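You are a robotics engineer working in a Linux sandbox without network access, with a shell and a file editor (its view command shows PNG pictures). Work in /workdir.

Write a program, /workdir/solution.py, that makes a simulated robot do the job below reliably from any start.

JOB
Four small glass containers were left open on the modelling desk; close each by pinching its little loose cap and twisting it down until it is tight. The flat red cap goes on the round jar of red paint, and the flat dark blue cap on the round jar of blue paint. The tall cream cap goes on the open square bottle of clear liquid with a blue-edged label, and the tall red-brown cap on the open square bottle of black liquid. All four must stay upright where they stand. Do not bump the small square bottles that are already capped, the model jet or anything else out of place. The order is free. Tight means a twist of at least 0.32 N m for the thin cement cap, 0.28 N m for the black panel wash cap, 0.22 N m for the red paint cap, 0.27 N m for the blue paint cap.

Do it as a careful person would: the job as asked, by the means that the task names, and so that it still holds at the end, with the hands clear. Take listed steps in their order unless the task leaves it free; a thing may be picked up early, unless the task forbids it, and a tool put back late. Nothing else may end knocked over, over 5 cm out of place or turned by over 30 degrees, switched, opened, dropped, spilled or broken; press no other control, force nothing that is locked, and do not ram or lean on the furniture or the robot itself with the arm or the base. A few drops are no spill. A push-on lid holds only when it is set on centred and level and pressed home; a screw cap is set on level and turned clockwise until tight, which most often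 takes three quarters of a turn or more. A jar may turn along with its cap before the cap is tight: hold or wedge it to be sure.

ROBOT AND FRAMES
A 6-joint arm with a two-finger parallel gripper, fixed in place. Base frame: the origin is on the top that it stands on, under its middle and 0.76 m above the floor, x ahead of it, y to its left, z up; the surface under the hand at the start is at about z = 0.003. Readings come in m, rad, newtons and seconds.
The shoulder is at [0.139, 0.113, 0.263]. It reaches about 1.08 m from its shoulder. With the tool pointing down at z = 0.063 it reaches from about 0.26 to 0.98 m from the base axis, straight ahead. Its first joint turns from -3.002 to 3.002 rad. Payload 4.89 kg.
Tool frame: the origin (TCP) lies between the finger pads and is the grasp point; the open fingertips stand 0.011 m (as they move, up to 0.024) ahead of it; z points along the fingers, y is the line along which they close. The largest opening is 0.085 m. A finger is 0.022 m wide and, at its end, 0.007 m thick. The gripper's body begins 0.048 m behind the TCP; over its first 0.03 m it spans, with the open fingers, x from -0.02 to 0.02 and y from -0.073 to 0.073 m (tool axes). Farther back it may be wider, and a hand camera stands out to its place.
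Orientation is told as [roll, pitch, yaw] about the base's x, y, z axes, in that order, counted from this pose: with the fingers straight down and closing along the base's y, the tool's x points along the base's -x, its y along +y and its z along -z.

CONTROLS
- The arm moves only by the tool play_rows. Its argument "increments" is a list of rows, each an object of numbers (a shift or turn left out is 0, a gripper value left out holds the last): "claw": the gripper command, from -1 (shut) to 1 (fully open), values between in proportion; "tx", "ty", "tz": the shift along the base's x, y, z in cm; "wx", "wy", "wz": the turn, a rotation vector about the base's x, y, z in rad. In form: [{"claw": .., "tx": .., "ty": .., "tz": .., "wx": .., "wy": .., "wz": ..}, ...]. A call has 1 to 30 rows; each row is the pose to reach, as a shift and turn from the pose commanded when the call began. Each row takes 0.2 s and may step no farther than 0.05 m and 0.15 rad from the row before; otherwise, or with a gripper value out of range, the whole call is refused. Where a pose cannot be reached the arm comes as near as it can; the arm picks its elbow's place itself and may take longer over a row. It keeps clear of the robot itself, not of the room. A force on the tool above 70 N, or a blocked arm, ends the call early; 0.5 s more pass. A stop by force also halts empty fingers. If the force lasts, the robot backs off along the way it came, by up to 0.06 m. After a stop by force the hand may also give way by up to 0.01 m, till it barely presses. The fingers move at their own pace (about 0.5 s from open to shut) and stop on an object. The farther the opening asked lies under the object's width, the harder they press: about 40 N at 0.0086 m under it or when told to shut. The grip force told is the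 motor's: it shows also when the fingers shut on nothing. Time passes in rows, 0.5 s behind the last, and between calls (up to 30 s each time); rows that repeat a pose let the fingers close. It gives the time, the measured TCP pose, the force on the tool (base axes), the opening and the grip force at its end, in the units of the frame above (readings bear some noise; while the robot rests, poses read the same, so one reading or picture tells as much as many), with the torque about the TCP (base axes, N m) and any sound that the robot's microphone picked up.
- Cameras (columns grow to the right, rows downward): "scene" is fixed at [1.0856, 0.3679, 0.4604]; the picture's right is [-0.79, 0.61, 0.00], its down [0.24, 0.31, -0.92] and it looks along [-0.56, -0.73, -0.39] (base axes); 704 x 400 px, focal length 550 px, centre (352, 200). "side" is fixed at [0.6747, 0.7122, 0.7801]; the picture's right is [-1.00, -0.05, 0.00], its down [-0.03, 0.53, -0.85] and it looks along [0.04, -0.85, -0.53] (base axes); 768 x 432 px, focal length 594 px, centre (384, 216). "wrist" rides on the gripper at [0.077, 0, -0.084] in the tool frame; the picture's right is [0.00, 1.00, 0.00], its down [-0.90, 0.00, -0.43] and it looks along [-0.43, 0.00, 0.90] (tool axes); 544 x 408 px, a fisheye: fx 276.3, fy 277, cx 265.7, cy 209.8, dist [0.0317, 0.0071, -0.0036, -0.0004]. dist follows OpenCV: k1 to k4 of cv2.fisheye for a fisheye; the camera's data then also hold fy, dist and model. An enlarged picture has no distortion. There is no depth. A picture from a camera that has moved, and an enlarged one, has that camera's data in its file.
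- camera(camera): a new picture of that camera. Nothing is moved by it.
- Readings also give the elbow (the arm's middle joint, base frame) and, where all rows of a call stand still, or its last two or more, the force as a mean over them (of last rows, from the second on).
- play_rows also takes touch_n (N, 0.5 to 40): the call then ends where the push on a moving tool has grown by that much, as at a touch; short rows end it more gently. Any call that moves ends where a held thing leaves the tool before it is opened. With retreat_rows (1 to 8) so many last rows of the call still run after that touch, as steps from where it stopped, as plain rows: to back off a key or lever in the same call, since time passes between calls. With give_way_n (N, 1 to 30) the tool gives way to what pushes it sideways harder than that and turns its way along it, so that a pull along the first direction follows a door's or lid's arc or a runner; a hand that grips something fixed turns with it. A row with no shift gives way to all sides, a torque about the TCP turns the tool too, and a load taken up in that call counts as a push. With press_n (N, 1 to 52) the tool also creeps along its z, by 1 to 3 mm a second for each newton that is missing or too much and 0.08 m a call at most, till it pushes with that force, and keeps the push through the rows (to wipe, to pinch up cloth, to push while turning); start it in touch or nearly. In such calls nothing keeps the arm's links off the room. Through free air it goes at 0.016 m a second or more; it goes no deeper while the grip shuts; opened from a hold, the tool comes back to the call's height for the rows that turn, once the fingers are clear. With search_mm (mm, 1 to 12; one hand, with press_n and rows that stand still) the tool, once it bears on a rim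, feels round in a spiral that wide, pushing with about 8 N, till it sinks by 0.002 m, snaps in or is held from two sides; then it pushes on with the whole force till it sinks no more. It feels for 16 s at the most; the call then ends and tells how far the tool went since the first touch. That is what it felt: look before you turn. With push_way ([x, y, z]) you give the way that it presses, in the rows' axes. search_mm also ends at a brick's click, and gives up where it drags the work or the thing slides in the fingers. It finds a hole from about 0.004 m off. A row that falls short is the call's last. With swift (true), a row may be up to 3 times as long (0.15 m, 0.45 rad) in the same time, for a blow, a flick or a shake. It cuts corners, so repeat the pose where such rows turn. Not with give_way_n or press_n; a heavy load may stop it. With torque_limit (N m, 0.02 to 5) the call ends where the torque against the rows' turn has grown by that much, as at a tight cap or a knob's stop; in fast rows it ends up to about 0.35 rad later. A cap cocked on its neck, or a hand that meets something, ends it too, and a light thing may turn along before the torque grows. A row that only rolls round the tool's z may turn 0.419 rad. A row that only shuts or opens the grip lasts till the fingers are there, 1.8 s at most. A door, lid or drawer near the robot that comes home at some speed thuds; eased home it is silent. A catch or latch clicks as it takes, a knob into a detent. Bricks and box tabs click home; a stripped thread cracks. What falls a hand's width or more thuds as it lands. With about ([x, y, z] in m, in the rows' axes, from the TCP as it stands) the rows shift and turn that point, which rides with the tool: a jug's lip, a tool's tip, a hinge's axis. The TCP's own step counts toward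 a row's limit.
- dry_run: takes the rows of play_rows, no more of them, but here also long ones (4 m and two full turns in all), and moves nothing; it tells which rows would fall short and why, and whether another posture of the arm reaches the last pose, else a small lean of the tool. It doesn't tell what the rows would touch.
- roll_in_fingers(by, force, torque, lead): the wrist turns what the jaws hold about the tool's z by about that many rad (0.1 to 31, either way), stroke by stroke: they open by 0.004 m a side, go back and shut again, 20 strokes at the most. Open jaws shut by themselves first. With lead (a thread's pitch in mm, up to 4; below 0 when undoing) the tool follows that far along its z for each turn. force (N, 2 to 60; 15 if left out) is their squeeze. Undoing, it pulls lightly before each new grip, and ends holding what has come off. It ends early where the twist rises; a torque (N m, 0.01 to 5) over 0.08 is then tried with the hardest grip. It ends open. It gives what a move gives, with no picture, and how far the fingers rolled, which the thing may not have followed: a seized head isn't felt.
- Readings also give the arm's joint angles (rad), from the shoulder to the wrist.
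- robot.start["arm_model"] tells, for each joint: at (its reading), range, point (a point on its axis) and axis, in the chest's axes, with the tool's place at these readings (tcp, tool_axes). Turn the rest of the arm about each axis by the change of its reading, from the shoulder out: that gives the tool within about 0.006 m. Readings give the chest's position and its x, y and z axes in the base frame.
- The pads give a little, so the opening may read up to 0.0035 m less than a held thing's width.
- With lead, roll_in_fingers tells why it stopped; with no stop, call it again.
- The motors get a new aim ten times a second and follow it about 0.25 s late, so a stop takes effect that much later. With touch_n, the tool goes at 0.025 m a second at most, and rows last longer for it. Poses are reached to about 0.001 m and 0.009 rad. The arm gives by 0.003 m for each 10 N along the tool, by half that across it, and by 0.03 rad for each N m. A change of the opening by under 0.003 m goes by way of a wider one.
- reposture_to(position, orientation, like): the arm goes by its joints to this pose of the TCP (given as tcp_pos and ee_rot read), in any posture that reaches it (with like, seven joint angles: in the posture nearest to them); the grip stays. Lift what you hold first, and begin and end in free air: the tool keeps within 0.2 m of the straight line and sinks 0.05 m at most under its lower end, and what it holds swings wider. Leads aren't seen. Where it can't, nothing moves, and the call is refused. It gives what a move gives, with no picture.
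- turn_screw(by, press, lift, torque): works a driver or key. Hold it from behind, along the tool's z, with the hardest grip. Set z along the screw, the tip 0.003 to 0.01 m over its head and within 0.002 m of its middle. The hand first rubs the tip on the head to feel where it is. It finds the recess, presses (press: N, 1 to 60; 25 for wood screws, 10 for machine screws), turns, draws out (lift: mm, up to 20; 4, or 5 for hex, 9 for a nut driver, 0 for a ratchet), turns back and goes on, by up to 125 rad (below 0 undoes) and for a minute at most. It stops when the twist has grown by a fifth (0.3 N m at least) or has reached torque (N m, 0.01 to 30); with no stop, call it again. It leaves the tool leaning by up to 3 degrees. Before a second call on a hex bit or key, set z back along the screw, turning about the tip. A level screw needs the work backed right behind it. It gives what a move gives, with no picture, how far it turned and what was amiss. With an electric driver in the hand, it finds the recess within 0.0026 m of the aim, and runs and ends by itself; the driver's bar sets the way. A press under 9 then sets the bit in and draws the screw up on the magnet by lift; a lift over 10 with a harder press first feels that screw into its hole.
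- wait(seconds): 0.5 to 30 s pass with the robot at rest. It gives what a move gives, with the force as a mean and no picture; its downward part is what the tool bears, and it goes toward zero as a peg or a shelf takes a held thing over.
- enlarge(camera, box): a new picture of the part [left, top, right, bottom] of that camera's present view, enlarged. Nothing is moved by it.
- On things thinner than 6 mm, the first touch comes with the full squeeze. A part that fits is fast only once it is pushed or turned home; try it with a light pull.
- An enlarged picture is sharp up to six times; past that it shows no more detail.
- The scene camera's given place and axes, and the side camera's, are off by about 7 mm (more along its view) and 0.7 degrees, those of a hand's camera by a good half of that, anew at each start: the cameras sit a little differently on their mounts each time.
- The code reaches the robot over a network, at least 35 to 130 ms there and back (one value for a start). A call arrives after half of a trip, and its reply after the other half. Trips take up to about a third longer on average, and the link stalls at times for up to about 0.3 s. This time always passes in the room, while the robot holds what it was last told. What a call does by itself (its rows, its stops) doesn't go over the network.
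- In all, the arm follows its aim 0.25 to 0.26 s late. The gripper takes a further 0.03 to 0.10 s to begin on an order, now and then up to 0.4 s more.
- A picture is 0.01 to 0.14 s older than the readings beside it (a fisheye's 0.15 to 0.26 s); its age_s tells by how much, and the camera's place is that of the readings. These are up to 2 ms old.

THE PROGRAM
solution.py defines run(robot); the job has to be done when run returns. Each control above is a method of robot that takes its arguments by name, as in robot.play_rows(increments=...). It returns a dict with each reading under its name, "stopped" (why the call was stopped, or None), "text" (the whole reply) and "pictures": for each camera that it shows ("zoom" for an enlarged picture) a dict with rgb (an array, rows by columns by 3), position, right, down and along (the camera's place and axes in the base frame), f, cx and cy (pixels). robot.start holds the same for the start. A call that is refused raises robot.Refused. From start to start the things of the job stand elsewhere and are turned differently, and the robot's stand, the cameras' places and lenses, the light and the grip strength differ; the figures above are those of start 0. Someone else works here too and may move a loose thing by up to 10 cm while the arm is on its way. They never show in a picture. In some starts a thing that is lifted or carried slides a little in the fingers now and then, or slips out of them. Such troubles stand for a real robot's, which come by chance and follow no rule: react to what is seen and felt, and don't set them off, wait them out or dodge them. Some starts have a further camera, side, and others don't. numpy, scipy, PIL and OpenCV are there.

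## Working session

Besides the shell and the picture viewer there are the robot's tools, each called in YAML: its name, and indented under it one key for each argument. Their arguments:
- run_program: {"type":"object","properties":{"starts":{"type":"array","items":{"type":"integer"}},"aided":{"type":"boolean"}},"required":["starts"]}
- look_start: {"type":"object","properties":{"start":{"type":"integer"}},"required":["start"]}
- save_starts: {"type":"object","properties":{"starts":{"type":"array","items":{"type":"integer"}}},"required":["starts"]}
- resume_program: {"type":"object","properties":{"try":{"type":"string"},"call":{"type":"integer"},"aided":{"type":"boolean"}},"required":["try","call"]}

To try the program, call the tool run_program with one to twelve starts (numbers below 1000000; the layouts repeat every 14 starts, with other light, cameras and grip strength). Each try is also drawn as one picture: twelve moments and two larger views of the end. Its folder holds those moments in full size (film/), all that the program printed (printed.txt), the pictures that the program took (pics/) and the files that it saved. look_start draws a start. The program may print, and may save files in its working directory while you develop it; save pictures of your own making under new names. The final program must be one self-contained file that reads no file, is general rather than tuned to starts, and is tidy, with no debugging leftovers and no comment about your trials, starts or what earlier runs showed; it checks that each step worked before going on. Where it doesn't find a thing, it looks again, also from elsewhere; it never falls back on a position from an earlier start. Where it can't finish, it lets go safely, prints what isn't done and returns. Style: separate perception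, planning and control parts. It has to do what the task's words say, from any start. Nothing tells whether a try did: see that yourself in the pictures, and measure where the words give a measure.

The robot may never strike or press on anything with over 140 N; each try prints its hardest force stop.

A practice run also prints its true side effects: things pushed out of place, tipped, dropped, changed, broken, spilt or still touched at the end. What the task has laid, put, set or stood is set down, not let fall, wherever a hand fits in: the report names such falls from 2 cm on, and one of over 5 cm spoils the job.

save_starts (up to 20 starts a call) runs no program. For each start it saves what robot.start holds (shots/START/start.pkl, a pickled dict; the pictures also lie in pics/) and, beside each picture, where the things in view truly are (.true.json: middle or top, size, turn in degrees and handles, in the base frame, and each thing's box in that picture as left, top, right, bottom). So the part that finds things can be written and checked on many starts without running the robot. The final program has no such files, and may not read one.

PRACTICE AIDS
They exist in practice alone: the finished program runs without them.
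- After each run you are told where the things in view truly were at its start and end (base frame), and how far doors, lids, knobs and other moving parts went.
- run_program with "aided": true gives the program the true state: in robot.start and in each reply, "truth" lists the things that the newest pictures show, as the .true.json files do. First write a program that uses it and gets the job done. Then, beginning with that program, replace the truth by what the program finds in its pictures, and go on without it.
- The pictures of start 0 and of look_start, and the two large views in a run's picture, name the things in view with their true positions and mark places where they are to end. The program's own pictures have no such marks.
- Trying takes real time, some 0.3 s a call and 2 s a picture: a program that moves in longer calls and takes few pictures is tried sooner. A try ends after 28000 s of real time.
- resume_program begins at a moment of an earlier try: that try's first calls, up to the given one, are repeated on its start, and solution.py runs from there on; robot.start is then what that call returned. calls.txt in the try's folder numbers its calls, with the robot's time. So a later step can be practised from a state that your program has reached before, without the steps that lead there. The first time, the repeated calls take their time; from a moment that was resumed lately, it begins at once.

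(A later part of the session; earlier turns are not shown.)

```bash
cd /workdir && cat parts/p4_things.py parts/p6_planning.py
```

```text
# ======================================================================================
# Perception of the things of the job: round outlines at known heights, told apart by colour
# ======================================================================================


@dataclass(frozen=True)
class Kind:
    """A thing's size, its round edges as (height, radius), and the tints of its middle and its rim."""
    name: str
    radius: float
    shoulder: float
    height: float
    rings: tuple
    tints: tuple


@dataclass(frozen=True)
class Job:
    """A cap and its container, how far the tight cap reaches down over the neck, and the twist that makes it tight."""
    cap: Kind
    container: Kind
    overlap: float
    torque: float

    def seat(self, foot):
        """Where the foot of the tight cap lies when the container's foot is here."""
        return foot + (self.container.height - self.overlap) * UP


FLAT_CAP, TALL_CAP = (0.0155, 0.013, 0.013), (0.0135, 0.026, 0.026)
JAR, BOTTLE = (0.016, 0.033, 0.042), (0.026, 0.036, 0.050)
JAR_RINGS = ((0.0293, 0.0156), (0.0303, 0.0122))
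JOBS = (
    Job(Kind("red paint cap", *FLAT_CAP, ((0.0128, 0.0155),), ((0.68, 0.10, -0.75), (0.68, 0.15, -0.75))),
        Kind("red paint jar", *JAR, JAR_RINGS, ((0.12, -0.34, -0.42), (0.63, 0.00, -0.95))), 0.009, 0.22),
    Job(Kind("blue paint cap", *FLAT_CAP, ((0.0118, 0.0155),), ((-0.20, 0.34, -0.85), (-0.22, 0.38, -0.85))),
        Kind("blue paint jar", *JAR, JAR_RINGS, ((0.10, -0.32, -0.44), (-0.11, 0.24, -0.87))), 0.009, 0.27),
    Job(Kind("black panel wash cap", *TALL_CAP, ((0.0263, 0.0135),), ((0.36, -0.01, -0.90), (0.32, 0.07, -0.85))),
        Kind("black panel wash", *BOTTLE, ((0.0281, 0.0167), (0.0341, 0.0096)),
             ((0.01, 0.00, -1.80), (0.00, -0.02, -1.15))), 0.010, 0.28),
    Job(Kind("thin cement cap", *TALL_CAP, ((0.0271, 0.0135),), ((0.07, -0.18, -0.06), (0.07, -0.18, -0.06))),
        Kind("thin cement", *BOTTLE, ((0.0271, 0.0167),), ((-0.04, -0.03, -0.35), (-0.07, -0.03, -0.46))), 0.010, 0.32))


def level_grid(middle, half, cell):
    steps = np.arange(-int(half / cell), int(half / cell) + 1) * cell
    return middle + np.stack(np.meshgrid(steps, steps, [0.0]), -1)[:, :, 0]


def seen_from_above(view, points):
    """The pixels of the points, and whether the view shows them steeply from above."""
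    pixels, toward = view.project(points), view.position - points
    steep = toward[..., 2] ** 2 > (0.25 if view.dist is None else 0.5) * dot(toward, toward)
    return pixels, view.inside(pixels, 2) & steep & (sample(view.clear.astype(np.float32), pixels) > 0.99)


def edge_field(view, grid):
    """The view's edges on a level grid as two maps of their doubled direction, and a map of where it sees the grid."""
    pixels, seen = seen_from_above(view, grid)
    image = np.log(sample(cv2.GaussianBlur(view.rgb.astype(np.float32), (0, 0), 0.6), pixels) + 20)
    dx, dy = cv2.Sobel(image, -1, 1, 0, scale=1 / 8), cv2.Sobel(image, -1, 0, 1, scale=1 / 8)
    strength = np.sqrt((dx * dx + dy * dy).sum(-1))
    weight = seen / (strength * (strength + 0.03) + 1e-9)
    return np.dstack([(dx * dx - dy * dy).sum(-1) * weight, (2 * dx * dy).sum(-1) * weight, seen]).astype(np.float32)


def ring_match(field, radius):
    """At each cell, how well the edges follow a ring of this radius (in cells) around it."""
    x, y = np.meshgrid(*[np.arange(-int(radius) - 3, int(radius) + 4)] * 2)
    ring = np.exp(-0.5 * ((np.hypot(x, y) - radius) / 0.8) ** 2)
    ring, angle = ring / ring.sum(), 2 * np.arctan2(y, x)
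    cosine, sine, seen = (cv2.filter2D(field[..., k], -1, ring * part, borderType=cv2.BORDER_CONSTANT)
                          for k, part in enumerate((np.cos(angle), np.sin(angle), 1.0)))
    return (cosine + sine) / np.hypot(seen, 0.7)


def white_of(views):
    """The colour that the white paper has in this light."""
    colours = np.vstack([view.rgb[view.clear][::7] for view in views]).astype(float)
    colours = colours[(colours.max(1) < 245) & (colours.min(1) > 0.6 * colours.max(1))]
    return np.median(colours[colours.sum(1) > np.percentile(colours.sum(1), 65)], axis=0)


def tint(views, white, points):
    """Redness, blueness and lightness, against white, of what the views show at the points."""
    tints = []
    for view in views:
        pixels, seen = seen_from_above(view, points)
        if seen.mean() > 0.6:
            red, green, blue = np.log((np.median(sample(view.rgb, pixels[seen]), axis=0) + 8) / (white + 8))
            tints.append((red - green, blue - green, green))
    return np.median(tints, axis=0) if tints else np.full(3, np.inf)


def tint_mismatch(views, white, kind, foot):
    """By how many tolerances the colours of a thing standing here would differ from those of its kind."""
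    height, radius = kind.rings[0]
    rounds = [circle(foot + height * UP, share * radius, 24)[0] for share in (0.25, 0.5, 0.87)]
    seen = [tint(views, white, np.vstack(rounds[:2])), tint(views, white, rounds[2])]
    tolerances = np.array([(0.05, 0.05, 0.30), (0.12, 0.12, 0.35)]) + [0.4, 0.4, 0.25] * np.abs(kind.tints)
    return (abs(np.subtract(seen, kind.tints)) / tolerances).max()


def outline_match(views, rings, middle, half, cell):
    """For feet on a level grid, how well the views show these rings above them."""
    return np.mean([ring_match(sum(edge_field(view, level_grid(middle + height * UP, half, cell)) for view in views), radius / cell)
                    for height, radius in rings], axis=0)


def likely_spots(views, white, kind, middle, half):
    """The spots where wide views may show a thing of this kind, the likeliest first."""
    match = outline_match(views, kind.rings[:1], middle, half, 0.0013)
    peaks = (match == ndimage.maximum_filter(match, 13)) & (match > 0.08)
    strongest = np.argsort(-match[peaks])[:60]
    spots = level_grid(middle, half, 0.0013)[peaks][strongest]
    mismatch = np.array([tint_mismatch(views, white, kind, spot) for spot in spots])
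    worth = match[peaks][strongest] * np.exp(-0.5 * mismatch ** 2)
    return [spots[k] for k in np.argsort(-worth)[:3] if worth[k] > 0.04]


def vertex(below, peak, above):
    """Where the parabola through three evenly spaced values peaks, in steps from the middle one."""
    return float(np.clip(0.5 * (above - below) / max(2 * peak - above - below, 1e-9), -1, 1))


def fit_on_level(views, kind, near):
    """The foot, as high as the given one, at which a thing of this kind fits close views best, and how well."""
    cell, margin = 0.0003, 55
    match = outline_match(views, kind.rings, near, 0.03, cell)[margin:-margin, margin:-margin]
    row, column = np.add(np.unravel_index(match[1:-1, 1:-1].argmax(), np.subtract(match.shape, 2)), 1)
    cells = np.array([column + vertex(*match[row, column - 1:column + 2]), row + vertex(*match[row - 1:row + 2, column])])
    return near + np.r_[(cells - len(match) // 2) * cell, 0], match[row, column]


def fit_in_space(views, kind, near):
    """The foot at which a thing of this kind fits close views from several sides best, and how well."""
    step = 0.0012
    fits = [fit_on_level(views, kind, near + k * step * UP) for k in range(-7, 8)]
    best = 1 + np.argmax([match for _, match in fits[1:-1]])
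    return fit_on_level(views, kind, fits[best][0] + step * vertex(*[match for _, match in fits[best - 1:best + 2]]) * UP)


def belongs_to(points, kind, foot):
    """Which of the points lie on a thing of this kind that stands here."""
    return (np.linalg.norm(points[:, :2] - foot[:2], axis=1) < kind.radius + 0.007) & (points[:, 2] < foot[2] + kind.height + 0.007)


def hull_of(kind, foot):
    """Points (x, y, z, doubt) round a thing of this kind that stands here."""
    rounds = [(kind.shoulder / 2, kind.radius), (kind.shoulder, kind.radius), (kind.height, 0.013)]
    return np.pad(np.vstack([circle(foot + height * UP, radius, 48)[0] for height, radius in rounds]), ((0, 0), (0, 1)))


# ======================================================================================
# Planning: clearance, routes and the poses to look and to work from
# ======================================================================================

WIDE_BERTH = 0.035
WRIST_BALLS = 15
GAZE = unit([-0.18, 0.0, 1.0])
POSTURE_SCALE = np.array([1, 1, 1, 0.26, 0.26, 0.08])


class Obstacles:
    """What the arm has to keep clear of: the lamp, the wall, and the clutter as points or as all that is under a ceiling."""

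    def __init__(self, linkage, lamp, wall, clutter=None, ceiling=0.0):
        self.linkage = linkage
        self.lamp = cKDTree(placed(lamp_surface(), lamp)[0])
        self.wall = wall
        self.clutter = None if clutter is None else cKDTree(clutter[:, :3])
        self.ceiling = ceiling

    def _to_clutter(self, centres):
        if self.clutter is None:
            return centres[..., 2] - self.ceiling
        return np.minimum(self.clutter.query(centres, distance_upper_bound=0.09)[0], centres[..., 2])

    def _room(self, position, axes, last):
        """The room from the lamp, the wall and the end of the reach, and from the clutter for the balls from the wrist to the last."""
        centres, radii, slack = self.linkage.balls(position, axes)
        distances = np.minimum(self.lamp.query(centres, distance_upper_bound=0.13)[0], centres @ self.wall[:3] + self.wall[3])
        low = slice(-len(HAND_BALLS) - WRIST_BALLS, last)
        distances[..., low] = np.minimum(distances[..., low], self._to_clutter(centres[..., low, :]))
        return np.minimum((np.minimum(distances, 0.13) - radii).min(-1), 2 * slack)

    def of_arm(self, position, axes):
        """The room that the arm has, leaving aside how near the hand is to the clutter."""
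        return self._room(position, axes, -len(HAND_BALLS))

    def of_posture(self, postures):
        return self._room(*self.linkage.pose(postures), None)


def along_route(corners, count):
    """So many postures on each leg between the corners, and the length of each step."""
    legs = np.diff(corners, axis=-2)
    postures = corners[..., :-1, None, :] + np.linspace(0, 1, count + 1)[1:, None] * legs[..., None, :]
    lengths = np.linalg.norm(legs * POSTURE_SCALE, axis=-1) / count
    return postures.reshape(corners.shape[:-2] + (-1, 6)), np.repeat(lengths, count, axis=-1)


def plan_route(obstacles, start, goal):
    """Corners of a short route that gives everything a wide berth, or None if there is no free one."""
    ends = obstacles.of_posture(np.array([start, goal]))

    def tightest(corners):
        return obstacles.of_posture(along_route(corners, 60)[0]).min()

    def costs(routes):
        postures, lengths = along_route(routes, 14)
        lack = np.maximum(WIDE_BERTH - obstacles.of_posture(postures), 0) / WIDE_BERTH
        return (lengths * (1 + 40 * lack ** 2 + 200 * lack ** 6)).sum(-1)

    route = np.array([start, goal])
    if tightest(route) >= min(WIDE_BERTH, ends.min()) - 0.002:
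        return route
    chance = np.random.default_rng(0)
    spread = np.array([0.12, 0.12, 0.06, 0.15, 0.15, 0.6]) * [[0], [0.6], [1], [0.6], [0]]
    routes = start + np.array([0, 0.1, 0.5, 0.9, 1])[None, :, None] * (goal - start)
    for effort in range(3):
        for scale in np.geomspace(1.0, 0.08, 10 + 6 * effort):
            parents = routes[chance.integers(len(routes), size=70 * (effort + 1))]
            changed = chance.random(parents.shape) < max(scale, 0.4)
            routes = np.concatenate([routes, parents + scale * spread * changed * chance.normal(size=parents.shape)])
            routes[:, 1:-1, 5] = routes[:, 1:-1, 5].clip(-obstacles.linkage.roll_limit, obstacles.linkage.roll_limit)
            routes = routes[np.argsort(costs(routes))[:6]]
        if tightest(routes[0]) >= min(WIDE_BERTH / 2, ends.min()) - 0.003:
            break
    return routes[0] if tightest(routes[0]) >= min(0.004, ends.min() - 0.004) else None


def plan_view(obstacles, lens, target, distance, yaw, pitch, berth):
    """The free posture that shows the target to the hand's camera most nearly as asked, or None."""
    leans = np.arange(-0.48, 0.5, 0.12)
    changes = np.array(list(itertools.product(np.radians(np.arange(-180, 180, 15)), leans, leans, (0, 0.03, 0.06, 0.1))))
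    changes = changes[np.argsort(abs(changes) @ [1, 3, 3.1, 15], kind="stable")]
    for batch in np.array_split(changes, 40):
        axes = tool_axes(yaw + batch[:, 0], pitch + batch[:, 1], batch[:, 2])
        ahead = lens + (distance + batch[:, 3:]) * GAZE
        postures = obstacles.linkage.posture(target - (axes @ ahead[..., None])[..., 0], axes)
        free = (abs(postures[:, 5]) < obstacles.linkage.roll_limit) & (obstacles.of_posture(postures) >= berth)
        if free.any():
            return postures[free][0]
    return None


YAW_STEP = np.radians(5)
YAWS = np.arange(72) * YAW_STEP
PITCHES = np.radians(np.arange(-28, 29, 4))
SWEEPS = np.radians([25, 40, 60, 90, 130])
AMPLE_ROOM, LEAST_ROOM = 0.012, 0.0015
FINGER_GAP, PRESS_OPENING, PRESS_SWEEP = 0.008, 0.012, np.radians(20)


@dataclass(frozen=True)
class Grip:
    """The hand's pitch and opening, the point of the tool that is to lie on the work, and how awkward that is."""
    pitch: float
    opening: float
    hold: np.ndarray
    cost: float


@dataclass(frozen=True)
class Stance:
    """A grip, the yaw it starts from, how far it may turn clockwise from there, and how cramped all that is."""
    grip: Grip
    yaw: float
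    sweep: float
    cost: float

    def pose(self, place, turned=0.0):
        axes = tool_axes(self.yaw - turned, self.grip.pitch)
        return place - axes @ self.grip.hold, axes


def pinches(cap):
    """The grips with the pads on the cap's side and their corners above its foot; they hold the middle of that foot."""
    for pitch, depth, aside in itertools.product(PITCHES, (0.015, 0.009), (0.0, 0.003)):
        up = tool_axes(0.0, pitch)[2]
        tips = max(cap.height - depth, 0.003 + 0.011 * abs(up[0]))
        contact = cap.height - tips - aside * abs(up[0])
        if contact > 0.006:
            hold = tip_ahead(2 * cap.radius) * UP - tips * up + [aside * np.sign(pitch), 0, 0]
            yield Grip(pitch, 2 * cap.radius + FINGER_GAP, hold, 0.6 * abs(pitch) + 0.001 / contact + 20 * aside)


def fingertip_grips():
    """The nearly shut hand, upright or leaning on an edge; these hold the middle of what the fingertips bear on."""
    for pitch in PITCHES[abs(PITCHES) < 0.3]:
        edge = -0.010 * np.sign(pitch)
        yield Grip(pitch, PRESS_OPENING, np.array([edge, 0.0, tip_ahead(PRESS_OPENING)]), 0.6 * abs(pitch) + 10 * abs(edge))


def within_reach(points, place, ground):
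    """Those of the points above the ground that a hand could come near while it works at this place."""
    away = np.linalg.norm(points[:, :2] - place[:2], axis=1)
    lowest = np.maximum(place[2] - 0.012 + 0.3 * np.maximum(away - 0.045, 0), ground + 0.007)
    points = points[(away < 0.17) & (points[:, 2] > lowest)]
    points = points[np.argsort(points[:, 3], kind="stable")]
    return points[np.unique(np.floor(points[:, :3] / 0.002), axis=0, return_index=True)[1]]


def cheapest(stances):
    return min(filter(None, stances), key=lambda stance: stance.cost, default=None)


def best_stance(obstacles, points, place, grip, sweeps=(0.0,), rises=(0.0,)):
    """The roomiest stance for a grip that may turn by one of the sweeps and rise by each of the rises, or None."""
    axes = tool_axes(YAWS, grip.pitch)
    positions, boxes = place - axes @ grip.hold, hand_boxes(grip.opening)
    rooms = np.minimum(obstacles.of_arm(positions, axes) - 0.004, AMPLE_ROOM)
    rooms[abs(obstacles.linkage.posture(positions, axes)[:, 5]) > obstacles.linkage.roll_limit] = 0
    for k, rise in itertools.product(np.flatnonzero(rooms > LEAST_ROOM), rises):
        rooms[k] = min(rooms[k], hand_clearance(points, positions[k] + rise * UP, axes[k], boxes))
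    stances = []
    for sweep in sweeps:
        swept = np.min([np.roll(rooms, k) for k in range(round(sweep / YAW_STEP) + 1)], axis=0)
        k = np.argmax(swept + 0.05 * ndimage.gaussian_filter1d(swept, 3, mode="wrap"))
        if swept[k] > LEAST_ROOM:
            stances.append(Stance(grip, YAWS[k], sweep, grip.cost + 0.004 / swept[k] + (0.25 / sweep if sweep else 0)))
    return cheapest(stances)


def turning_stances(obstacles, points, job, foot, grips):
    """For each grip, the best stance to screw a cap onto the container whose foot is here, or None."""
    near = within_reach(points, job.seat(foot), foot[2])
    return [best_stance(obstacles, near, job.seat(foot), grip, SWEEPS, (0.0, 0.016)) for grip in grips]


def plan_pick(obstacles, points, cap_foot, turnings):
    """The stance to pick a cap up in such that its grip also suits one of the turning stances, or None."""
    near = within_reach(points, cap_foot, cap_foot[2])
    picks = [(best_stance(obstacles, near, cap_foot, turning.grip), turning) for turning in turnings if turning]
    return cheapest(replace(pick, cost=pick.cost + turning.cost - pick.grip.cost) for pick, turning in picks if pick)


def plan_press(obstacles, points, top):
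    """The stance in which the fingertips bear on the top of a cap and turn it, or None."""
    near = within_reach(points, top, -np.inf)
    return cheapest(best_stance(obstacles, near, top, grip, (PRESS_SWEEP,)) for grip in fingertip_grips())
```

run_program:
  starts: [2]
  aided: true

```text
start 2: the program ran to its end; ended at 992 s after 546 calls; force stops 0; side effects: none; picture: runs/022_start2/film.png
truly, at the start (base frame, m): black panel wash middle [0.735, -0.45, 0.028], turned -29.0 degrees; thin cement middle [0.831, -0.459, 0.028], turned 71.0 degrees; red paint jar middle [0.782, -0.384, 0.024], turned 73.0 degrees; blue paint jar middle [0.89, -0.33, 0.024], turned 180.0 degrees; grey panel wash middle [0.6, -0.43, 0.028], turned -150.0 degrees; port wing middle [0.567, -0.087, 0.072], turned -138.0 degrees; cockpit canopy middle [0.64, -0.044, 0.012], turned 172.0 degrees; missile pylon middle [0.72, -0.105, 0.031], turned -136.0 degrees; red paint cap middle [0.8, -0.04, 0.012], turned 180.0 degrees; port wheel middle [0.613, -0.144, 0.035], turned -150.0 degrees; desk lamp shade middle [0.395, -0.19, 0.283], turned to 0.0 degrees (shut 0.0, open 45.0); model jet middle [0.686, -0.159, 0.075], turned -150.0 degrees; port tailplane middle [0.519, -0.177, 0.061], turned to 0.0 degrees (shut 0.0, open 16.0); work mat middle [0.679, -0.148, 0.004], turned 180.0 degrees; turntable plate middle [0.697, -0.162, 0.02], turned to -0.0 degrees (shut 0.0, open 360.0); paint turntable middle [0.697, -0.162, 0.009], turned -180.0 degrees
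truly, at the end (base frame, m): black panel wash middle [0.734, -0.448, 0.028], turned -29.0 degrees; thin cement middle [0.829, -0.459, 0.028], turned 54.0 degrees; red paint jar middle [0.781, -0.384, 0.024], turned 64.0 degrees; blue paint jar middle [0.889, -0.333, 0.024], turned 166.0 degrees; grey panel wash middle [0.6, -0.43, 0.028], turned -150.0 degrees; model jet middle [0.686, -0.159, 0.075], turned -150.0 degrees; port wing middle [0.567, -0.087, 0.072], turned -138.0 degrees; starboard wing middle [0.69, -0.298, 0.072], turned 18.0 degrees; missile pylon middle [0.72, -0.105, 0.031], turned -136.0 degrees; port wheel middle [0.613, -0.144, 0.035], turned -150.0 degrees; turntable plate middle [0.697, -0.162, 0.02], turned to -0.0 degrees (shut 0.0, open 360.0); paint turntable middle [0.697, -0.162, 0.009], turned 180.0 degrees; work mat middle [0.679, -0.148, 0.004], turned 180.0 degrees; port tailplane middle [0.519, -0.177, 0.061], turned to 0.0 degrees (shut 0.0, open 16.0); starboard tailplane middle [0.589, -0.296, 0.061], turned to 0.0 degrees (shut 0.0, open 16.0); cockpit canopy middle [0.64, -0.044, 0.012], turned 172.0 degrees
truly, parts that move: desk lamp shade turns from 0 (shut) to 45 (open) degrees: 0 at the start, 0 to 0 on the way, 0 at the end; port tailplane turns from 0 (shut) to 16 (open) degrees: 0 at the start, 0 to 0 on the way, 0 at the end; turntable plate turns from 0 (shut) to 360 (open) degrees: -0 at the start, -0 to -0 on the way, -0 at the end; starboard tailplane turns from 0 (shut) to 16 (open) degrees: 0 at the start, 0 to 0 on the way, 0 at the end; port wing spar turns from 48 (shut) to 0 (open) degrees: 0 at the start, 0 to 0 on the way, 0 at the end; speaker key slides from 0 (shut) to 2 (open) mm: -0 at the start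, -0 to -0 on the way, -0 at the end; airbrush trigger slides from 0 (shut) to 3 (open) mm: -0 at the start, -0 to -0 on the way, -0 at the end; starboard wing spar turns from 48 (shut) to 0 (open) degrees: 0 at the start, 0 to 0 on the way, 0 at the end
[502 922]     twist p [ 732.7 -449.4   75.4] roll 86 F [ 3.5  0.8 18.6] w 0.0268 
[502 922]   gap -1.7 [ 732.7 -449.6   40.6]
[504 925]     set_opening p [ 731.4 -448.9   75.2] roll 87 F [-0.5  0.3  0.4] w 0.0346 
[510 934]     set_opening p [ 732.7 -448.9   75.6] roll -43 F [-0.1  0.3  0.1] w 0.0264 
[511 936]     press p [ 732.7 -448.9   75.6] roll -43 F [-0.6  1.4 17.3] w 0.0264 
[512 938]     press p [ 732.7 -448.8   75.6] roll -43 F [ 1.8 -1.  19.6] w 0.0264 
[513 943]     twist p [ 732.9 -449.1   74.3] roll 87 F [-6.   2.9 21.9] w 0.0264 
[513 943]   gap -2.8 [ 732.6 -449.1   39.5]
[515 946]     set_opening p [ 734.  -449.8   75.2] roll 87 F [-0.2 -0.6 -0.8] w 0.0349 
[519 953]     set_opening p [ 732.7 -449.4   74.7] roll -43 F [ 0.6 -0.4 -0.2] w 0.0267 
[520 955]     press p [ 732.7 -449.6   74.6] roll -43 F [-2.  -1.2 15.4] w 0.0267 
[521 956]     press p [ 732.7 -449.5   74.6] roll -43 F [ 0.3 -1.4 21.5] w 0.0267 
[522 958]     press p [ 732.8 -449.5   74.6] roll -43 F [-3.1 -0.5 19.7] w 0.0267 
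[523 959]     press p [ 732.8 -449.5   74.6] roll -43 F [-2.8 -1.2 19.4] w 0.0267 
[524 961]     press p [ 732.7 -449.5   74.6] roll -43 F [ 1.8  0.2 20.6] w 0.0267 
[525 962]     twist p [ 732.6 -449.3   74.5] roll -41 F [-0.8  0.7  3. ] w 0.0267 stopped in row 2: the torque grew by the amount as
[525 962]   gap -2.6 [ 732.8 -449.2   39.7]
[527 964]     set_opening p [ 732.5 -449.3   75.5] roll -41 F [-0.5 -0.5  0.2] w 0.0345 
[529 967]     set_opening p [ 731.9 -449.7  145.3] roll -41 F [0.1 0.3 0.2] w 0.0116 
[535 972] glance black panel wash cap [ 1.9 -0.3  0. ] match 0.64 err [-1.2 -0.2 -3.3]
[536 976] down yaw 0 pitch 0 sweep 20 hold [-0.   0.  24.5] cost 1.05
[537 978]     _follow p [ 733.1 -449.8   93.5] roll -43 F [-0.4  0.3  0.8] w 0.0116 stopped in row 5: the force on the tool changed by
[537 978]   touch [ 733.1 -449.8   69. ] above aim 8.3
[538 981]     press p [ 732.6 -450.1   92.6] roll -43 F [-2.   3.4 51.7] w 0.0129 
[539 982]     press p [ 732.5 -448.7   92.7] roll -43 F [ 0.   0.3 60.6] w 0.0129 
[540 984]     press p [ 732.4 -448.9   92.7] roll -43 F [ 0.9  1.7 63.6] w 0.0129 
[541 985]     twist p [ 732.9 -448.8   93.2] roll -32 F [-1.4 -0.3  6.2] w 0.0115 stopped in row 3: the torque grew by the amount as
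[545 989] glance black panel wash cap [0.9 0.7 0. ] match 0.64 err [-1.2 -1.2 -3.3]
red paint jar: closed and tight
blue paint jar: closed and tight
black panel wash: closed and tight
thin cement: closed and tight
[546 992] cpu 119
```

```bash
cd /workdir && ls runs/022_start2 && cut -c1-170 runs/022_start2/printed.txt | grep -v -E "set_opening|  press " 
```

```text
calls.txt
cloud.npy
film
film.png
pics
printed.txt
solution.py
[6 16] lamp [ 400.  -187.  6283.2] mat [ 680. -150.    0.] 2
[65 88] survey 28 lamp [ 392.  -193.  6277.2] wall [ 14.7 999.9   0.  570. ] mount [ 1.5  2.1  6.1 -5.1 -5.7 -0.7] level 0.004335264592132793 118694
[71 122] fit red paint cap 3 [799.1 -40.8   3.5] match 0.83 err [-0.9 -0.8 -1.5]
[77 146] fit blue paint cap 3 [ 849.2 -220.9    4.2] match 0.74 err [-0.8 -0.9 -0.8]
[83 160] fit black panel wash cap 3 [ 869.8 -120.7    2.9] match 0.73 err [-0.2 -0.7 -2.1]
[89 174] fit thin cement cap 3 [ 710.8 -519.9   -0.8] match 0.83 err [-0.2  0.1 -0.8]
[95 186] fit red paint jar 3 [ 781.3 -384.7    2.1] match 0.77 err [-0.7 -0.7 -0.9]
[101 199] fit blue paint jar 3 [ 889.3 -330.8    1.4] match 0.75 err [-0.7 -0.8 -1.6]
[107 213] fit black panel wash 3 [ 734.3 -450.5    2.3] match 0.73 err [-0.7 -0.5 -0.7]
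[113 226] fit thin cement 3 [ 830.3 -459.7    2.5] match 0.60 err [-0.7 -0.7 -0.5]
[119 247] glance thin cement cap [0.7 0.8 0. ] match 0.63 err [-0.2  0.1 -0.8]
[124 255] down yaw 265 pitch -28 sweep 0 hold [ 8.  0. 39.] cost 1.48
[132 265] glance thin cement [0.5 0.2 0. ] match 0.48 err [-0.7 -0.7 -0.5]
[135 271] down yaw 325 pitch -28 sweep 60 hold [ 8.5 -0.  38.6] cost 0.98
[136 273]     _follow p [ 821.4 -453.3   86. ] roll -5 F [-0.2 -0.1  0.3] w 0.0269 stopped in row 10: the force on the tool changed b
[136 273]   touch [ 830.2 -459.5   48. ] above aim 7.5
[136 273]   gap 5.5 [ 830.2 -459.5   48. ]
[140 281]     twist p [ 830.8 -448.7   85.2] roll 60 F [ 0.7  0.7 19.5] w 0.0269 
[140 281]   gap 4.7 [ 830.  -459.4   47.2]
[150 296]     twist p [ 830.5 -448.7   84.6] roll 60 F [ 0.4 -1.6 20.4] w 0.0268 
[150 296]   gap 4.1 [ 829.7 -459.5   46.6]
[163 315]     twist p [ 830.8 -448.3   84.6] roll 60 F [ 0.1 -2.2 19. ] w 0.0267 
[163 315]   gap 4.1 [ 829.7 -459.1   46.6]
[177 336]     twist p [ 831.1 -447.9   84. ] roll 60 F [-1.  -1.6 18.2] w 0.0267 
[177 336]   gap 3.5 [ 830.  -458.6   46. ]
[187 352]     twist p [ 831.2 -447.9   83.7] roll 60 F [ 0.5 -0.7 19.3] w 0.0267 
[187 352]   gap 3.2 [ 830.3 -458.6   45.7]
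[198 368]     twist p [ 831.1 -448.3   83.8] roll 60 F [ 0.9 -0.2 18.4] w 0.027 
[198 368]   gap 3.3 [ 830.1 -459.    45.8]
[208 384]     twist p [ 830.7 -448.8   83.3] roll 60 F [-2.8  0.9 22.2] w 0.0269 
[208 384]   gap 2.8 [ 829.6 -459.5   45.3]
[219 400]     twist p [ 831.  -448.6   83.2] roll 59 F [ 1.1 -1.  19.4] w 0.0269 
[219 400]   gap 2.7 [ 830.2 -459.3   45.2]
[231 418]     twist p [ 829.9 -449.4   83.2] roll 52 F [-0.6 -0.1  1.2] w 0.0265 stopped in row 8: the torque grew by the amount as
[231 418]   gap 2.6 [ 830.  -459.9   45.1]
[241 431]     twist p [ 823.7 -454.2   83. ] roll -2 F [-0.2 -0.2  2.6] w 0.027 stopped in row 2: the torque grew by the amount as
[241 431]   gap 2.4 [ 832.1 -460.5   44.9]
[251 442]     twist p [ 823.1 -454.8   83. ] roll -3 F [-0.5 -0.5  2. ] w 0.0265 stopped in row 2: the torque grew by the amount as
[251 442]   gap 2.5 [ 831.8 -461.    45. ]
thin cement: the thin cement cap does not screw down
[259 458] fit thin cement cap 3 [ 830.1 -460.4   41.7] match 0.50 err [-0.9 -0.4 -1.3]
[263 465] glance thin cement cap [-0.   0.2  0. ] match 0.44 err [-0.9 -0.4 -1.3]
[266 472] down yaw 325 pitch -8 sweep 60 hold [-1.5  0.  34.9] cost 0.82
[271 478]     twist p [ 824.8 -457.1   76.4] roll -4 F [-1.3  0.1  2.4] w 0.0266 stopped in row 2: the torque grew by the amount as
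[271 478]   gap -0.4 [ 829.8 -460.9   42.1]
[277 485] glance thin cement cap [-0.7  0.2  0. ] match 0.38 err [-0.2  0.1 -0.9]
[280 491] down yaw 305 pitch -8 sweep 20 hold [10.   0.  24.5] cost 1.23
[281 493]     _follow p [ 834.4 -466.7   94.7] roll 16 F [ 0.8 -0.2  0.2] w 0.0116 stopped in row 6: the force on the tool changed by
[281 493]   touch [ 830.7 -461.3   69.1] above aim 6.0
[285 501]     twist p [ 832.5 -468.4   93.4] roll 36 F [-0.7  0.1 61.7] w 0.0137 
[288 505]     _follow p [ 832.2 -466.5   97. ] roll 36 F [-0.3  0.7  0.7] w 0.0115 stopped in row 3: the held thing left the tool; th
[291 509] down yaw 305 pitch -8 sweep 20 hold [10.   0.  24.5] cost 1.23
[292 511]     _follow p [ 833.4 -466.4   94.8] roll 16 F [-0.4  0.4  1.7] w 0.0115 stopped in row 6: the force on the tool changed by
[292 511]   touch [ 829.6 -461.1   69.2] above aim 6.1
[298 520]     twist p [ 832.9 -466.8   94.5] roll 18 F [-2.   0.6  7.1] w 0.0116 stopped in row 2: the torque grew by the amount as
[302 525] glance thin cement cap [-1.5  2.4  0. ] match 0.37 err [ 0.8 -1.9 -0.9]
[308 537] fit thin cement cap 3 [ 828.2 -458.6   41.7] match 0.50 err [-0.8  0.4 -1.3]
[315 550] glance blue paint cap [ 0.8 -0.5  0. ] match 0.61 err [-0.8 -0.9 -0.8]
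[320 558] down yaw 290 pitch -4 sweep 0 hold [ 0.3  0.  27.4] cost 0.93
[327 568] glance blue paint jar [-0.2  0.6  0. ] match 0.68 err [-0.7 -0.8 -1.6]
[331 575] down yaw 40 pitch -4 sweep 130 hold [ 0.3  0.  27. ] cost 0.60
[332 578]     _follow p [ 887.7 -332.1   70.2] roll -72 F [ 0.2 -0.6  0.2] w 0.0304 stopped in row 8: the force on the tool changed by
[332 578]   touch [ 889.  -331.2   43.2] above aim 10.8
[333 585]     feel_for_hole p [ 890.8 -332.4   64.6] roll -71 F [-0.6 -0.2  1.8] w 0.0304 stopped in row 5: it sank and bears again, or is h
[333 585] time: 585.3
tcp_pos: [0.8908, -0.3324, 0.0646]
ee_rot: [0.002, -0.07, 0.698]
force: [-0.6, -0.2, 1.8]
mean force: [0.34, 0.18, 7.45]
ft_torque: [-0.01, 0.0, -0.03]
width: 0.0304
finger_force: 32.5
joint angles: [-0.55, 1.222, 0.0, 0.62, 1.862, 1.504, -1.246]
elbow: [0.4046, -0.2024, 0.4059]
joints a
[333 585]   gap 3.2 [ 892.  -331.4   37.6]
[339 598]     twist p [ 891.5 -330.5   63. ] roll 60 F [-2.3 -0.5 19.3] w 0.0304 
[339 598]   gap 1.6 [ 891.5 -332.1   36. ]
[347 616]     twist p [ 892.4 -329.9   61.8] roll 60 F [ 2.1  4.  20.7] w 0.0304 
[347 616]   gap 0.4 [ 892.7 -331.2   34.8]
[355 632]     twist p [ 891.4 -331.6   60.9] roll 15 F [-0.5  1.2  3.5] w 0.0301 stopped in row 13: the torque grew by the amount a
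[355 632]   gap -0.5 [ 892.6 -332.8   33.9]
[361 639] glance blue paint cap [-1.4  1.3  0. ] match 0.60 err [ 1.6 -1.8 -2.1]
[365 646] down yaw 345 pitch -4 sweep 20 hold [10.   0.  24.5] cost 1.21
[366 648]     _follow p [ 900.9 -335.4   73.7] roll -15 F [-0.2 -0.2  0.7] w 0.0124 stopped in row 5: the force on the tool changed by
[366 648]   touch [ 892.8 -333.2   48.6] above aim 6.7
[371 657]     twist p [ 901.5 -336.4   69.9] roll 5 F [-1.1  1.6 61.8] w 0.0164 
[373 661]     relieve p [ 901.2 -335.9   73.7] roll 5 F [1.2 0.4 2.4] w 0.012 stopped in row 3: the held thing left the tool; th
[379 668] down yaw 345 pitch -4 sweep 20 hold [10.   0.  24.5] cost 1.21
[380 670]     _follow p [ 900.8 -334.6   73.7] roll -16 F [0.2 0.3 0.5] w 0.012 stopped in row 5: the force on the tool changed by
[380 670]   touch [ 892.9 -332.4   48.5] above aim 6.6
[384 677]     twist p [ 901.9 -334.9   73.3] roll -8 F [-0.4  0.6  8.5] w 0.0114 stopped in row 3: the torque grew by the amount as
[388 681] glance blue paint cap [-3.1 -1.2  0. ] match 0.60 err [ 3.6  0.2 -2.1]
[394 694] fit blue paint cap 3 [ 888.3 -333.8   34.8] match 0.70 err [-0.7 -0.8 -1.2]
[399 716] glance red paint cap [-0.2  0.7  0. ] match 0.65 err [-0.9 -0.8 -1.5]
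[404 724] down yaw 110 pitch 0 sweep 0 hold [ 0.   0.  26.7] cost 0.88
[412 742] glance red paint jar [-0.1  0.4  0. ] match 0.65 err [-0.7 -0.7 -0.9]
[417 750] down yaw 0 pitch 0 sweep 130 hold [ 0.3 -0.  26.4] cost 0.54
[418 753]     _follow p [ 780.8 -384.9   69.5] roll -38 F [-0.2 -0.1  0.3] w 0.0306 stopped in row 8: the force on the tool changed by
[418 753]   touch [ 780.5 -384.8   43.1] above aim 9.9
[419 770]     feel_for_hole p [ 780.6 -384.8   64.1] roll -36 F [-1.8  0.2  9.2] w 0.0306 
[419 770] time: 770.1
tcp_pos: [0.7806, -0.3848, 0.0641]
ee_rot: [-0.004, 0.002, -0.019]
force: [-1.8, 0.2, 9.2]
mean force: [-0.21, 0.1, 7.71]
ft_torque: [-0.03, 0.08, -0.02]
width: 0.0306
finger_force: 32.6
joint angles: [-0.654, 1.009, 0.0, 1.049, 2.058, 1.574, -0.635]
elbow: [0.3493, -0.2133, 0.4873]
join
[419 770]   gap 2.6 [ 780.3 -384.9   37.7]
[422 778]     twist p [ 780.5 -384.5   62.4] roll 93 F [ 0.1 -0.5 20.5] w 0.0306 
[422 778]   gap 0.8 [ 780.7 -384.4   36. ]
[433 799]     twist p [ 780.2 -384.9   60.6] roll 93 F [-0.5 -0.7 18.7] w 0.0306 
[433 799]   gap -1.0 [ 780.4 -384.7   34.2]
[442 816]     twist p [ 781.8 -385.7   59.7] roll 46 F [-0.5 -0.3  0.6] w 0.0305 stopped in row 13: the torque grew by the amount a
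[442 816]   gap -1.8 [ 781.5 -385.4   33.3]
[448 824] glance red paint cap [0.  0.1 0. ] match 0.57 err [ 0.5 -0.4 -2.7]
[449 828] down yaw 0 pitch 0 sweep 20 hold [-0.   0.  24.5] cost 1.05
[450 830]     _follow p [ 781.8 -385.8   73.1] roll -38 F [0.4 0.  0.8] w 0.0115 stopped in row 4: the force on the tool changed by
[450 830]   touch [ 781.8 -385.8   48.6] above aim 7.3
[454 837]     twist p [ 782.6 -386.1   72.5] roll -23 F [-1.1  0.4  8.8] w 0.0114 stopped in row 3: the torque grew by the amount as
[458 841] glance red paint cap [-0.7  0.5  0. ] match 0.55 err [ 0.5 -1.4 -2.7]
[463 850] glance black panel wash cap [0.1 0.1 0. ] match 0.64 err [-0.2 -0.7 -2.1]
[468 859] down yaw 335 pitch 0 sweep 0 hold [ 0.  0. 35.] cost 0.84
[473 865] glance black panel wash [0.2 0.4 0. ] match 0.54 err [-0.7 -0.5 -0.7]
[478 873] down yaw 0 pitch 0 sweep 130 hold [-0.1 -0.  34.8] cost 0.51
[479 876]     _follow p [ 733.7 -450.3   82.4] roll -43 F [-0.5 -0.2  1.4] w 0.0264 stopped in row 10: the force on the tool changed b
[479 876]   touch [ 733.8 -450.2   47.6] above aim 7.3
[479 876]   gap 5.3 [ 733.8 -450.2   47.6]
[483 885]     twist p [ 732.5 -449.6   76.7] roll 87 F [ 2.2 -1.1 19.9] w 0.0264 
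[483 885]   gap -0.4 [ 732.5 -449.8   41.9]
[492 904]     twist p [ 732.3 -449.8   75.6] roll 86 F [ 1.1 -3.2 18.5] w 0.0264 
[492 904]   gap -1.5 [ 732.3 -449.9   40.8]
[502 922]     twist p [ 732.7 -449.4   75.4] roll 86 F [ 3.5  0.8 18.6] w 0.0268 
[502 922]   gap -1.7 [ 732.7 -449.6   40.6]
[513 943]     twist p [ 732.9 -449.1   74.3] roll 87 F [-6.   2.9 21.9] w 0.0264 
[513 943]   gap -2.8 [ 732.6 -449.1   39.5]
[525 962]     twist p [ 732.6 -449.3   74.5] roll -41 F [-0.8  0.7  3. ] w 0.0267 stopped in row 2: the torque grew by the amount as
[525 962]   gap -2.6 [ 732.8 -449.2   39.7]
[535 972] glance black panel wash cap [ 1.9 -0.3  0. ] match 0.64 err [-1.2 -0.2 -3.3]
[536 976] down yaw 0 pitch 0 sweep 20 hold [-0.   0.  24.5] cost 1.05
[537 978]     _follow p [ 733.1 -449.8   93.5] roll -43 F [-0.4  0.3  0.8] w 0.0116 stopped in row 5: the force on the tool changed by
[537 978]   touch [ 733.1 -449.8   69. ] above aim 8.3
[541 985]     twist p [ 732.9 -448.8   93.2] roll -32 F [-1.4 -0.3  6.2] w 0.0115 stopped in row 3: the torque grew by the amount as
[545 989] glance black panel wash cap [0.9 0.7 0. ] match 0.64 err [-1.2 -1.2 -3.3]
red paint jar: closed and tight
blue paint jar: closed and tight
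black panel wash: closed and tight
thin cement: closed and tight
[546 992] cpu 119
```

View /workdir/runs/022_start2/film.png

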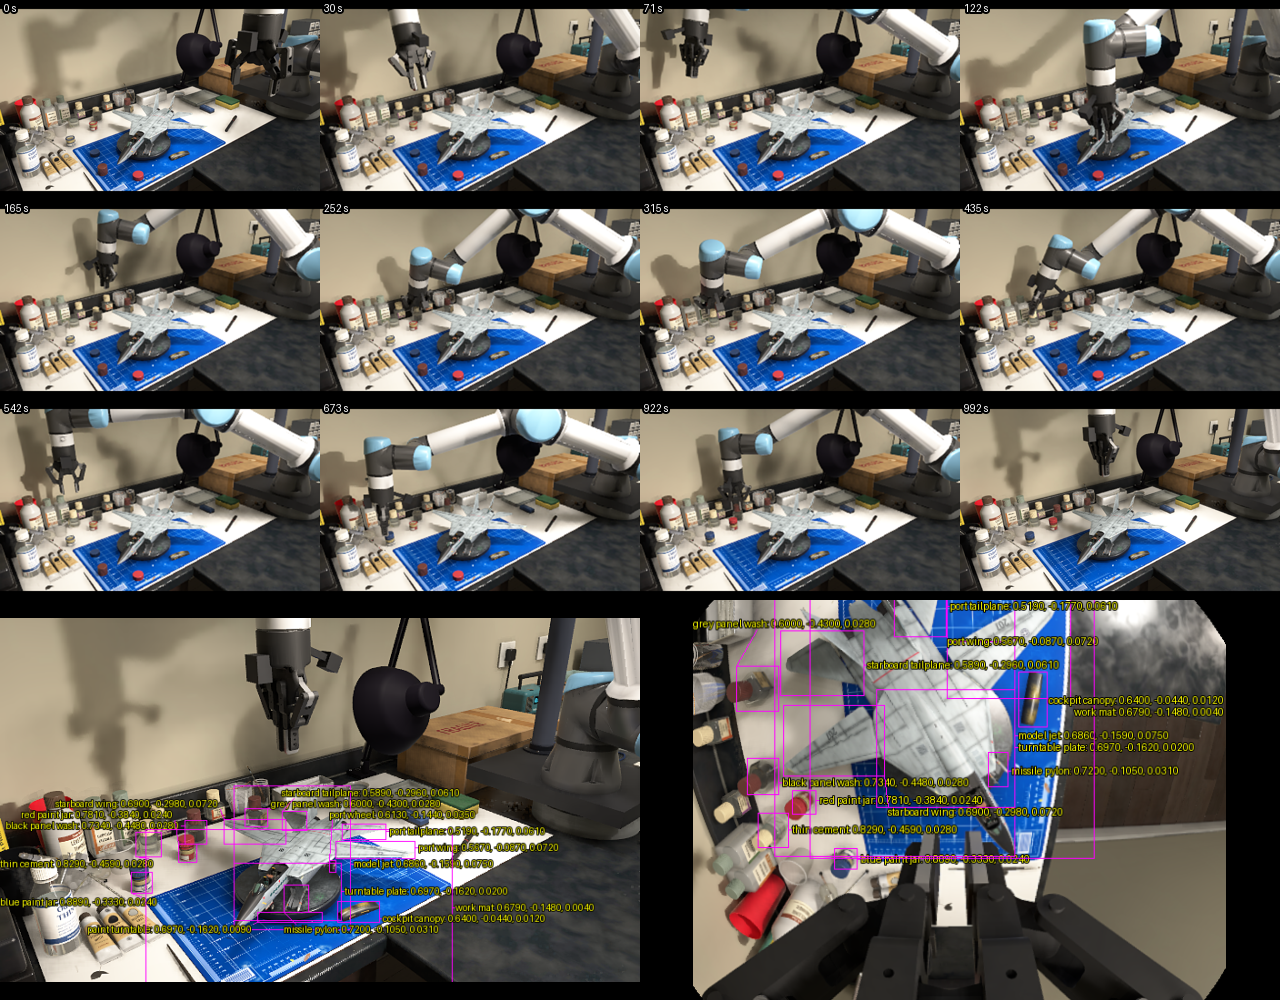

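```bash
cd /workdir && sed -n '1,3p;331,334p;418,420p' runs/022_start2/calls.txt | cut -c1-600; grep -n -A12 "^\[479" runs/022_start2/printed.txt | cut -c1-150 | tail -14; grep -E "^\[(28[0-9]|29[0-9]|36[5-9]|37[0-9]|38[0-4]|45[0-4]) " runs/022_start2/printed.txt | cut -c1-150; du -sh runs
```

```text
1 4.2 s play_rows
2 9.2 s play_rows
3 10.3 s play_rows
331 575.3 s play_rows
332 577.5 s play_rows
333 585.3 s play_rows
334 587.1 s play_rows
418 752.7 s play_rows
419 770.1 s play_rows
420 771.8 s play_rows
243:[479 876]   touch [ 733.8 -450.2   47.6] above aim 7.3
244:[479 876]   gap 5.3 [ 733.8 -450.2   47.6]
245-[480 878]     press p [ 733.  -449.7   78.2] roll -43 F [-1.7  1.   9.4] w 0.0264 
246-[481 879]     press p [ 733.  -449.7   78.1] roll -43 F [ 0.   1.2 17.5] w 0.0264 
247-[482 881]     press p [ 733.  -449.7   78.1] roll -43 F [-0.5  0.6 20.3] w 0.0264 
248-[483 885]     twist p [ 732.5 -449.6   76.7] roll 87 F [ 2.2 -1.1 19.9] w 0.0264 
249-[483 885]   gap -0.4 [ 732.5 -449.8   41.9]
250-[485 888]     set_opening p [ 732.4 -449.5   76.8] roll 87 F [ 0.3  0.3 -0.1] w 0.0355 
251-[488 894]     set_opening p [ 732.7 -450.1   76.9] roll -43 F [-0.3 -0.2  0.4] w 0.0264 
252-[489 896]     press p [ 732.8 -450.1   76.8] roll -43 F [ 0.   0.7 15.6] w 0.0264 
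253-[490 898]     press p [ 732.8 -450.1   76.8] roll -43 F [-1.7  2.6 20.3] w 0.0264 
254-[491 899]     press p [ 732.7 -450.    76.9] roll -43 F [ 1.4  1.  19.9] w 0.0264 
255-[492 904]     twist p [ 732.3 -449.8   75.6] roll 86 F [ 1.1 -3.2 18.5] w 0.0264 
256-[492 904]   gap -1.5 [ 732.3 -449.9   40.8]
[280 491] down yaw 305 pitch -8 sweep 20 hold [10.   0.  24.5] cost 1.23
[281 493]     _follow p [ 834.4 -466.7   94.7] roll 16 F [ 0.8 -0.2  0.2] w 0.0116 stopped in row 6: the force on the tool changed by
[281 493]   touch [ 830.7 -461.3   69.1] above aim 6.0
[282 495]     press p [ 834.8 -466.3   93.6] roll 16 F [-3.9  2.2 53.8] w 0.0132 
[283 497]     press p [ 834.4 -466.4   93.5] roll 16 F [-1.   1.2 60. ] w 0.0132 
[284 498]     press p [ 834.2 -466.4   93.7] roll 16 F [ 0.3 -0.1 63. ] w 0.0137 
[285 501]     twist p [ 832.5 -468.4   93.4] roll 36 F [-0.7  0.1 61.7] w 0.0137 
[288 505]     _follow p [ 832.2 -466.5   97. ] roll 36 F [-0.3  0.7  0.7] w 0.0115 stopped in row 3: the held thing left the tool; th
[291 509] down yaw 305 pitch -8 sweep 20 hold [10.   0.  24.5] cost 1.23
[292 511]     _follow p [ 833.4 -466.4   94.8] roll 16 F [-0.4  0.4  1.7] w 0.0115 stopped in row 6: the force on the tool changed by
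[292 511]   touch [ 829.6 -461.1   69.2] above aim 6.1
[293 514]     press p [ 833.7 -466.3   93.6] roll 16 F [-2.5  1.8 49.1] w 0.0128 
[294 515]     press p [ 833.4 -466.3   93.5] roll 16 F [-1.6  0.9 59.9] w 0.0131 
[295 517]     press p [ 833.5 -466.4   93.5] roll 16 F [-1.7  1.3 61.5] w 0.0131 
[296 518]     press p [ 833.5 -466.4   93.4] roll 16 F [-2.1  2.  63.3] w 0.0135 
[297 520]     press p [ 833.3 -466.4   93.5] roll 16 F [-0.9  0.3 62.9] w 0.0135 
[298 520]     twist p [ 832.9 -466.8   94.5] roll 18 F [-2.   0.6  7.1] w 0.0116 stopped in row 2: the torque grew by the amount as
[365 646] down yaw 345 pitch -4 sweep 20 hold [10.   0.  24.5] cost 1.21
[366 648]     _follow p [ 900.9 -335.4   73.7] roll -15 F [-0.2 -0.2  0.7] w 0.0124 stopped in row 5: the force on the tool changed by
[366 648]   touch [ 892.8 -333.2   48.6] above aim 6.7
[367 651]     press p [ 902.2 -333.1   70.9] roll -16 F [ 1.5  4.4 47.5] w 0.0142 
[368 652]     press p [ 902.2 -332.9   70.4] roll -16 F [ 1.2  2.9 59.9] w 0.016 
[369 654]     press p [ 902.1 -333.2   70.4] roll -16 F [ 0.9  2.8 62.3] w 0.0164 
[370 655]     press p [ 902.  -333.    70.4] roll -16 F [ 1.8  0.7 62. ] w 0.0164 
[371 657]     twist p [ 901.5 -336.4   69.9] roll 5 F [-1.1  1.6 61.8] w 0.0164 
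[373 661]     relieve p [ 901.2 -335.9   73.7] roll 5 F [1.2 0.4 2.4] w 0.012 stopped in row 3: the held thing left the tool; th
[379 668] down yaw 345 pitch -4 sweep 20 hold [10.   0.  24.5] cost 1.21
[380 670]     _follow p [ 900.8 -334.6   73.7] roll -16 F [0.2 0.3 0.5] w 0.012 stopped in row 5: the force on the tool changed by
[380 670]   touch [ 892.9 -332.4   48.5] above aim 6.6
[381 672]     press p [ 901.2 -334.1   72.3] roll -15 F [ 1.  -2.3 49.2] w 0.0133 
[382 674]     press p [ 901.1 -334.1   72.2] roll -15 F [ 1.9  0.9 60.1] w 0.0126 
[383 676]     press p [ 901.5 -333.7   72.2] roll -15 F [-0.1 -0.7 63.9] w 0.0123 
[384 677]     twist p [ 901.9 -334.9   73.3] roll -8 F [-0.4  0.6  8.5] w 0.0114 stopped in row 3: the torque grew by the amount as
[450 830]     _follow p [ 781.8 -385.8   73.1] roll -38 F [0.4 0.  0.8] w 0.0115 stopped in row 4: the force on the tool changed by
[450 830]   touch [ 781.8 -385.8   48.6] above aim 7.3
[451 832]     press p [ 782.  -385.2   71.8] roll -37 F [-2.   0.1 49.7] w 0.0127 
[452 834]     press p [ 781.9 -385.1   71.6] roll -37 F [-0.4  0.9 59.5] w 0.0132 
[453 836]     press p [ 782.  -385.2   71.6] roll -37 F [-1.   1.6 63.3] w 0.0133 
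[454 837]     twist p [ 782.6 -386.1   72.5] roll -23 F [-1.1  0.4  8.8] w 0.0114 stopped in row 3: the torque grew by the amount as
1.5G	runs
```

```bash
cd /workdir && ls -la --time-style=full-iso runs/022_start2 | head; ls runs; ls runs/022_start2/pics | wc -l; du -sh runs/022_start2; df -h /workdir | tail -1; grep -E "^\[(46[0-9]|47[0-9]) " runs/022_start2/printed.txt | cut -c1-150; ls runs/022_start2/pics | tail -12
```

```text
total 3732
drwxr-xr-x  4 agent agent    4096 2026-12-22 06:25:01.192271165 +0000 .
drwxr-xr-x 40 agent agent    4096 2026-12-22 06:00:04.312216455 +0000 ..
-rw-r--r--  1 agent agent   11647 1970-01-01 00:00:00.000000000 +0000 calls.txt
-rw-r--r--  1 agent agent 1899232 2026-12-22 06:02:34.042444765 +0000 cloud.npy
drwxr-xr-x  2 agent agent    4096 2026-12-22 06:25:01.144271163 +0000 film
-rw-r--r--  1 agent agent 1784819 1970-01-01 00:00:00.000000000 +0000 film.png
drwxr-xr-x  2 agent agent    4096 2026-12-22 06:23:58.853882835 +0000 pics
-rw-r--r--  1 agent agent   22640 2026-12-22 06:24:01.169009947 +0000 printed.txt
-rw-r--r--  1 agent agent   76163 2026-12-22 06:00:04.319749960 +0000 solution.py
002_start2
003_start2
004_start2
005_start2
006_start2
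007_start2
008_start2
009_start2
010_start2
011_start2
012_start2
013_start10
013_start12
013_start2
013_start8
014_start2
015_start2
016_start5
017_start13
017_start5
018_start0
018_start1
018_start2
018_start3
018_start4
018_start5
018_start6
019_start10
019_start11
019_start12
019_start13
019_start7
019_start8
019_start9
020_start10
020_start13
020_start4
022_start2
166
34M	runs/022_start2
/dev/vda        252G  3.7G   78G   5% /
[463 850] glance black panel wash cap [0.1 0.1 0. ] match 0.64 err [-0.2 -0.7 -2.1]
[468 859] down yaw 335 pitch 0 sweep 0 hold [ 0.  0. 35.] cost 0.84
[469 860]     set_opening p [ 869.8 -120.4   37.7] roll 7 F [0.4 0.  0. ] w 0.0264 
[473 865] glance black panel wash [0.2 0.4 0. ] match 0.54 err [-0.7 -0.5 -0.7]
[478 873] down yaw 0 pitch 0 sweep 130 hold [-0.1 -0.  34.8] cost 0.51
[479 876]     _follow p [ 733.7 -450.3   82.4] roll -43 F [-0.5 -0.2  1.4] w 0.0264 stopped in row 10: the force on the tool changed b
[479 876]   touch [ 733.8 -450.2   47.6] above aim 7.3
[479 876]   gap 5.3 [ 733.8 -450.2   47.6]
493_zoom.json
493_zoom.png
504_zoom.json
504_zoom.png
509_zoom.json
509_zoom.png
519_zoom.json
519_zoom.png
584_zoom.json
584_zoom.png
594_zoom.json
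594_zoom.png
```

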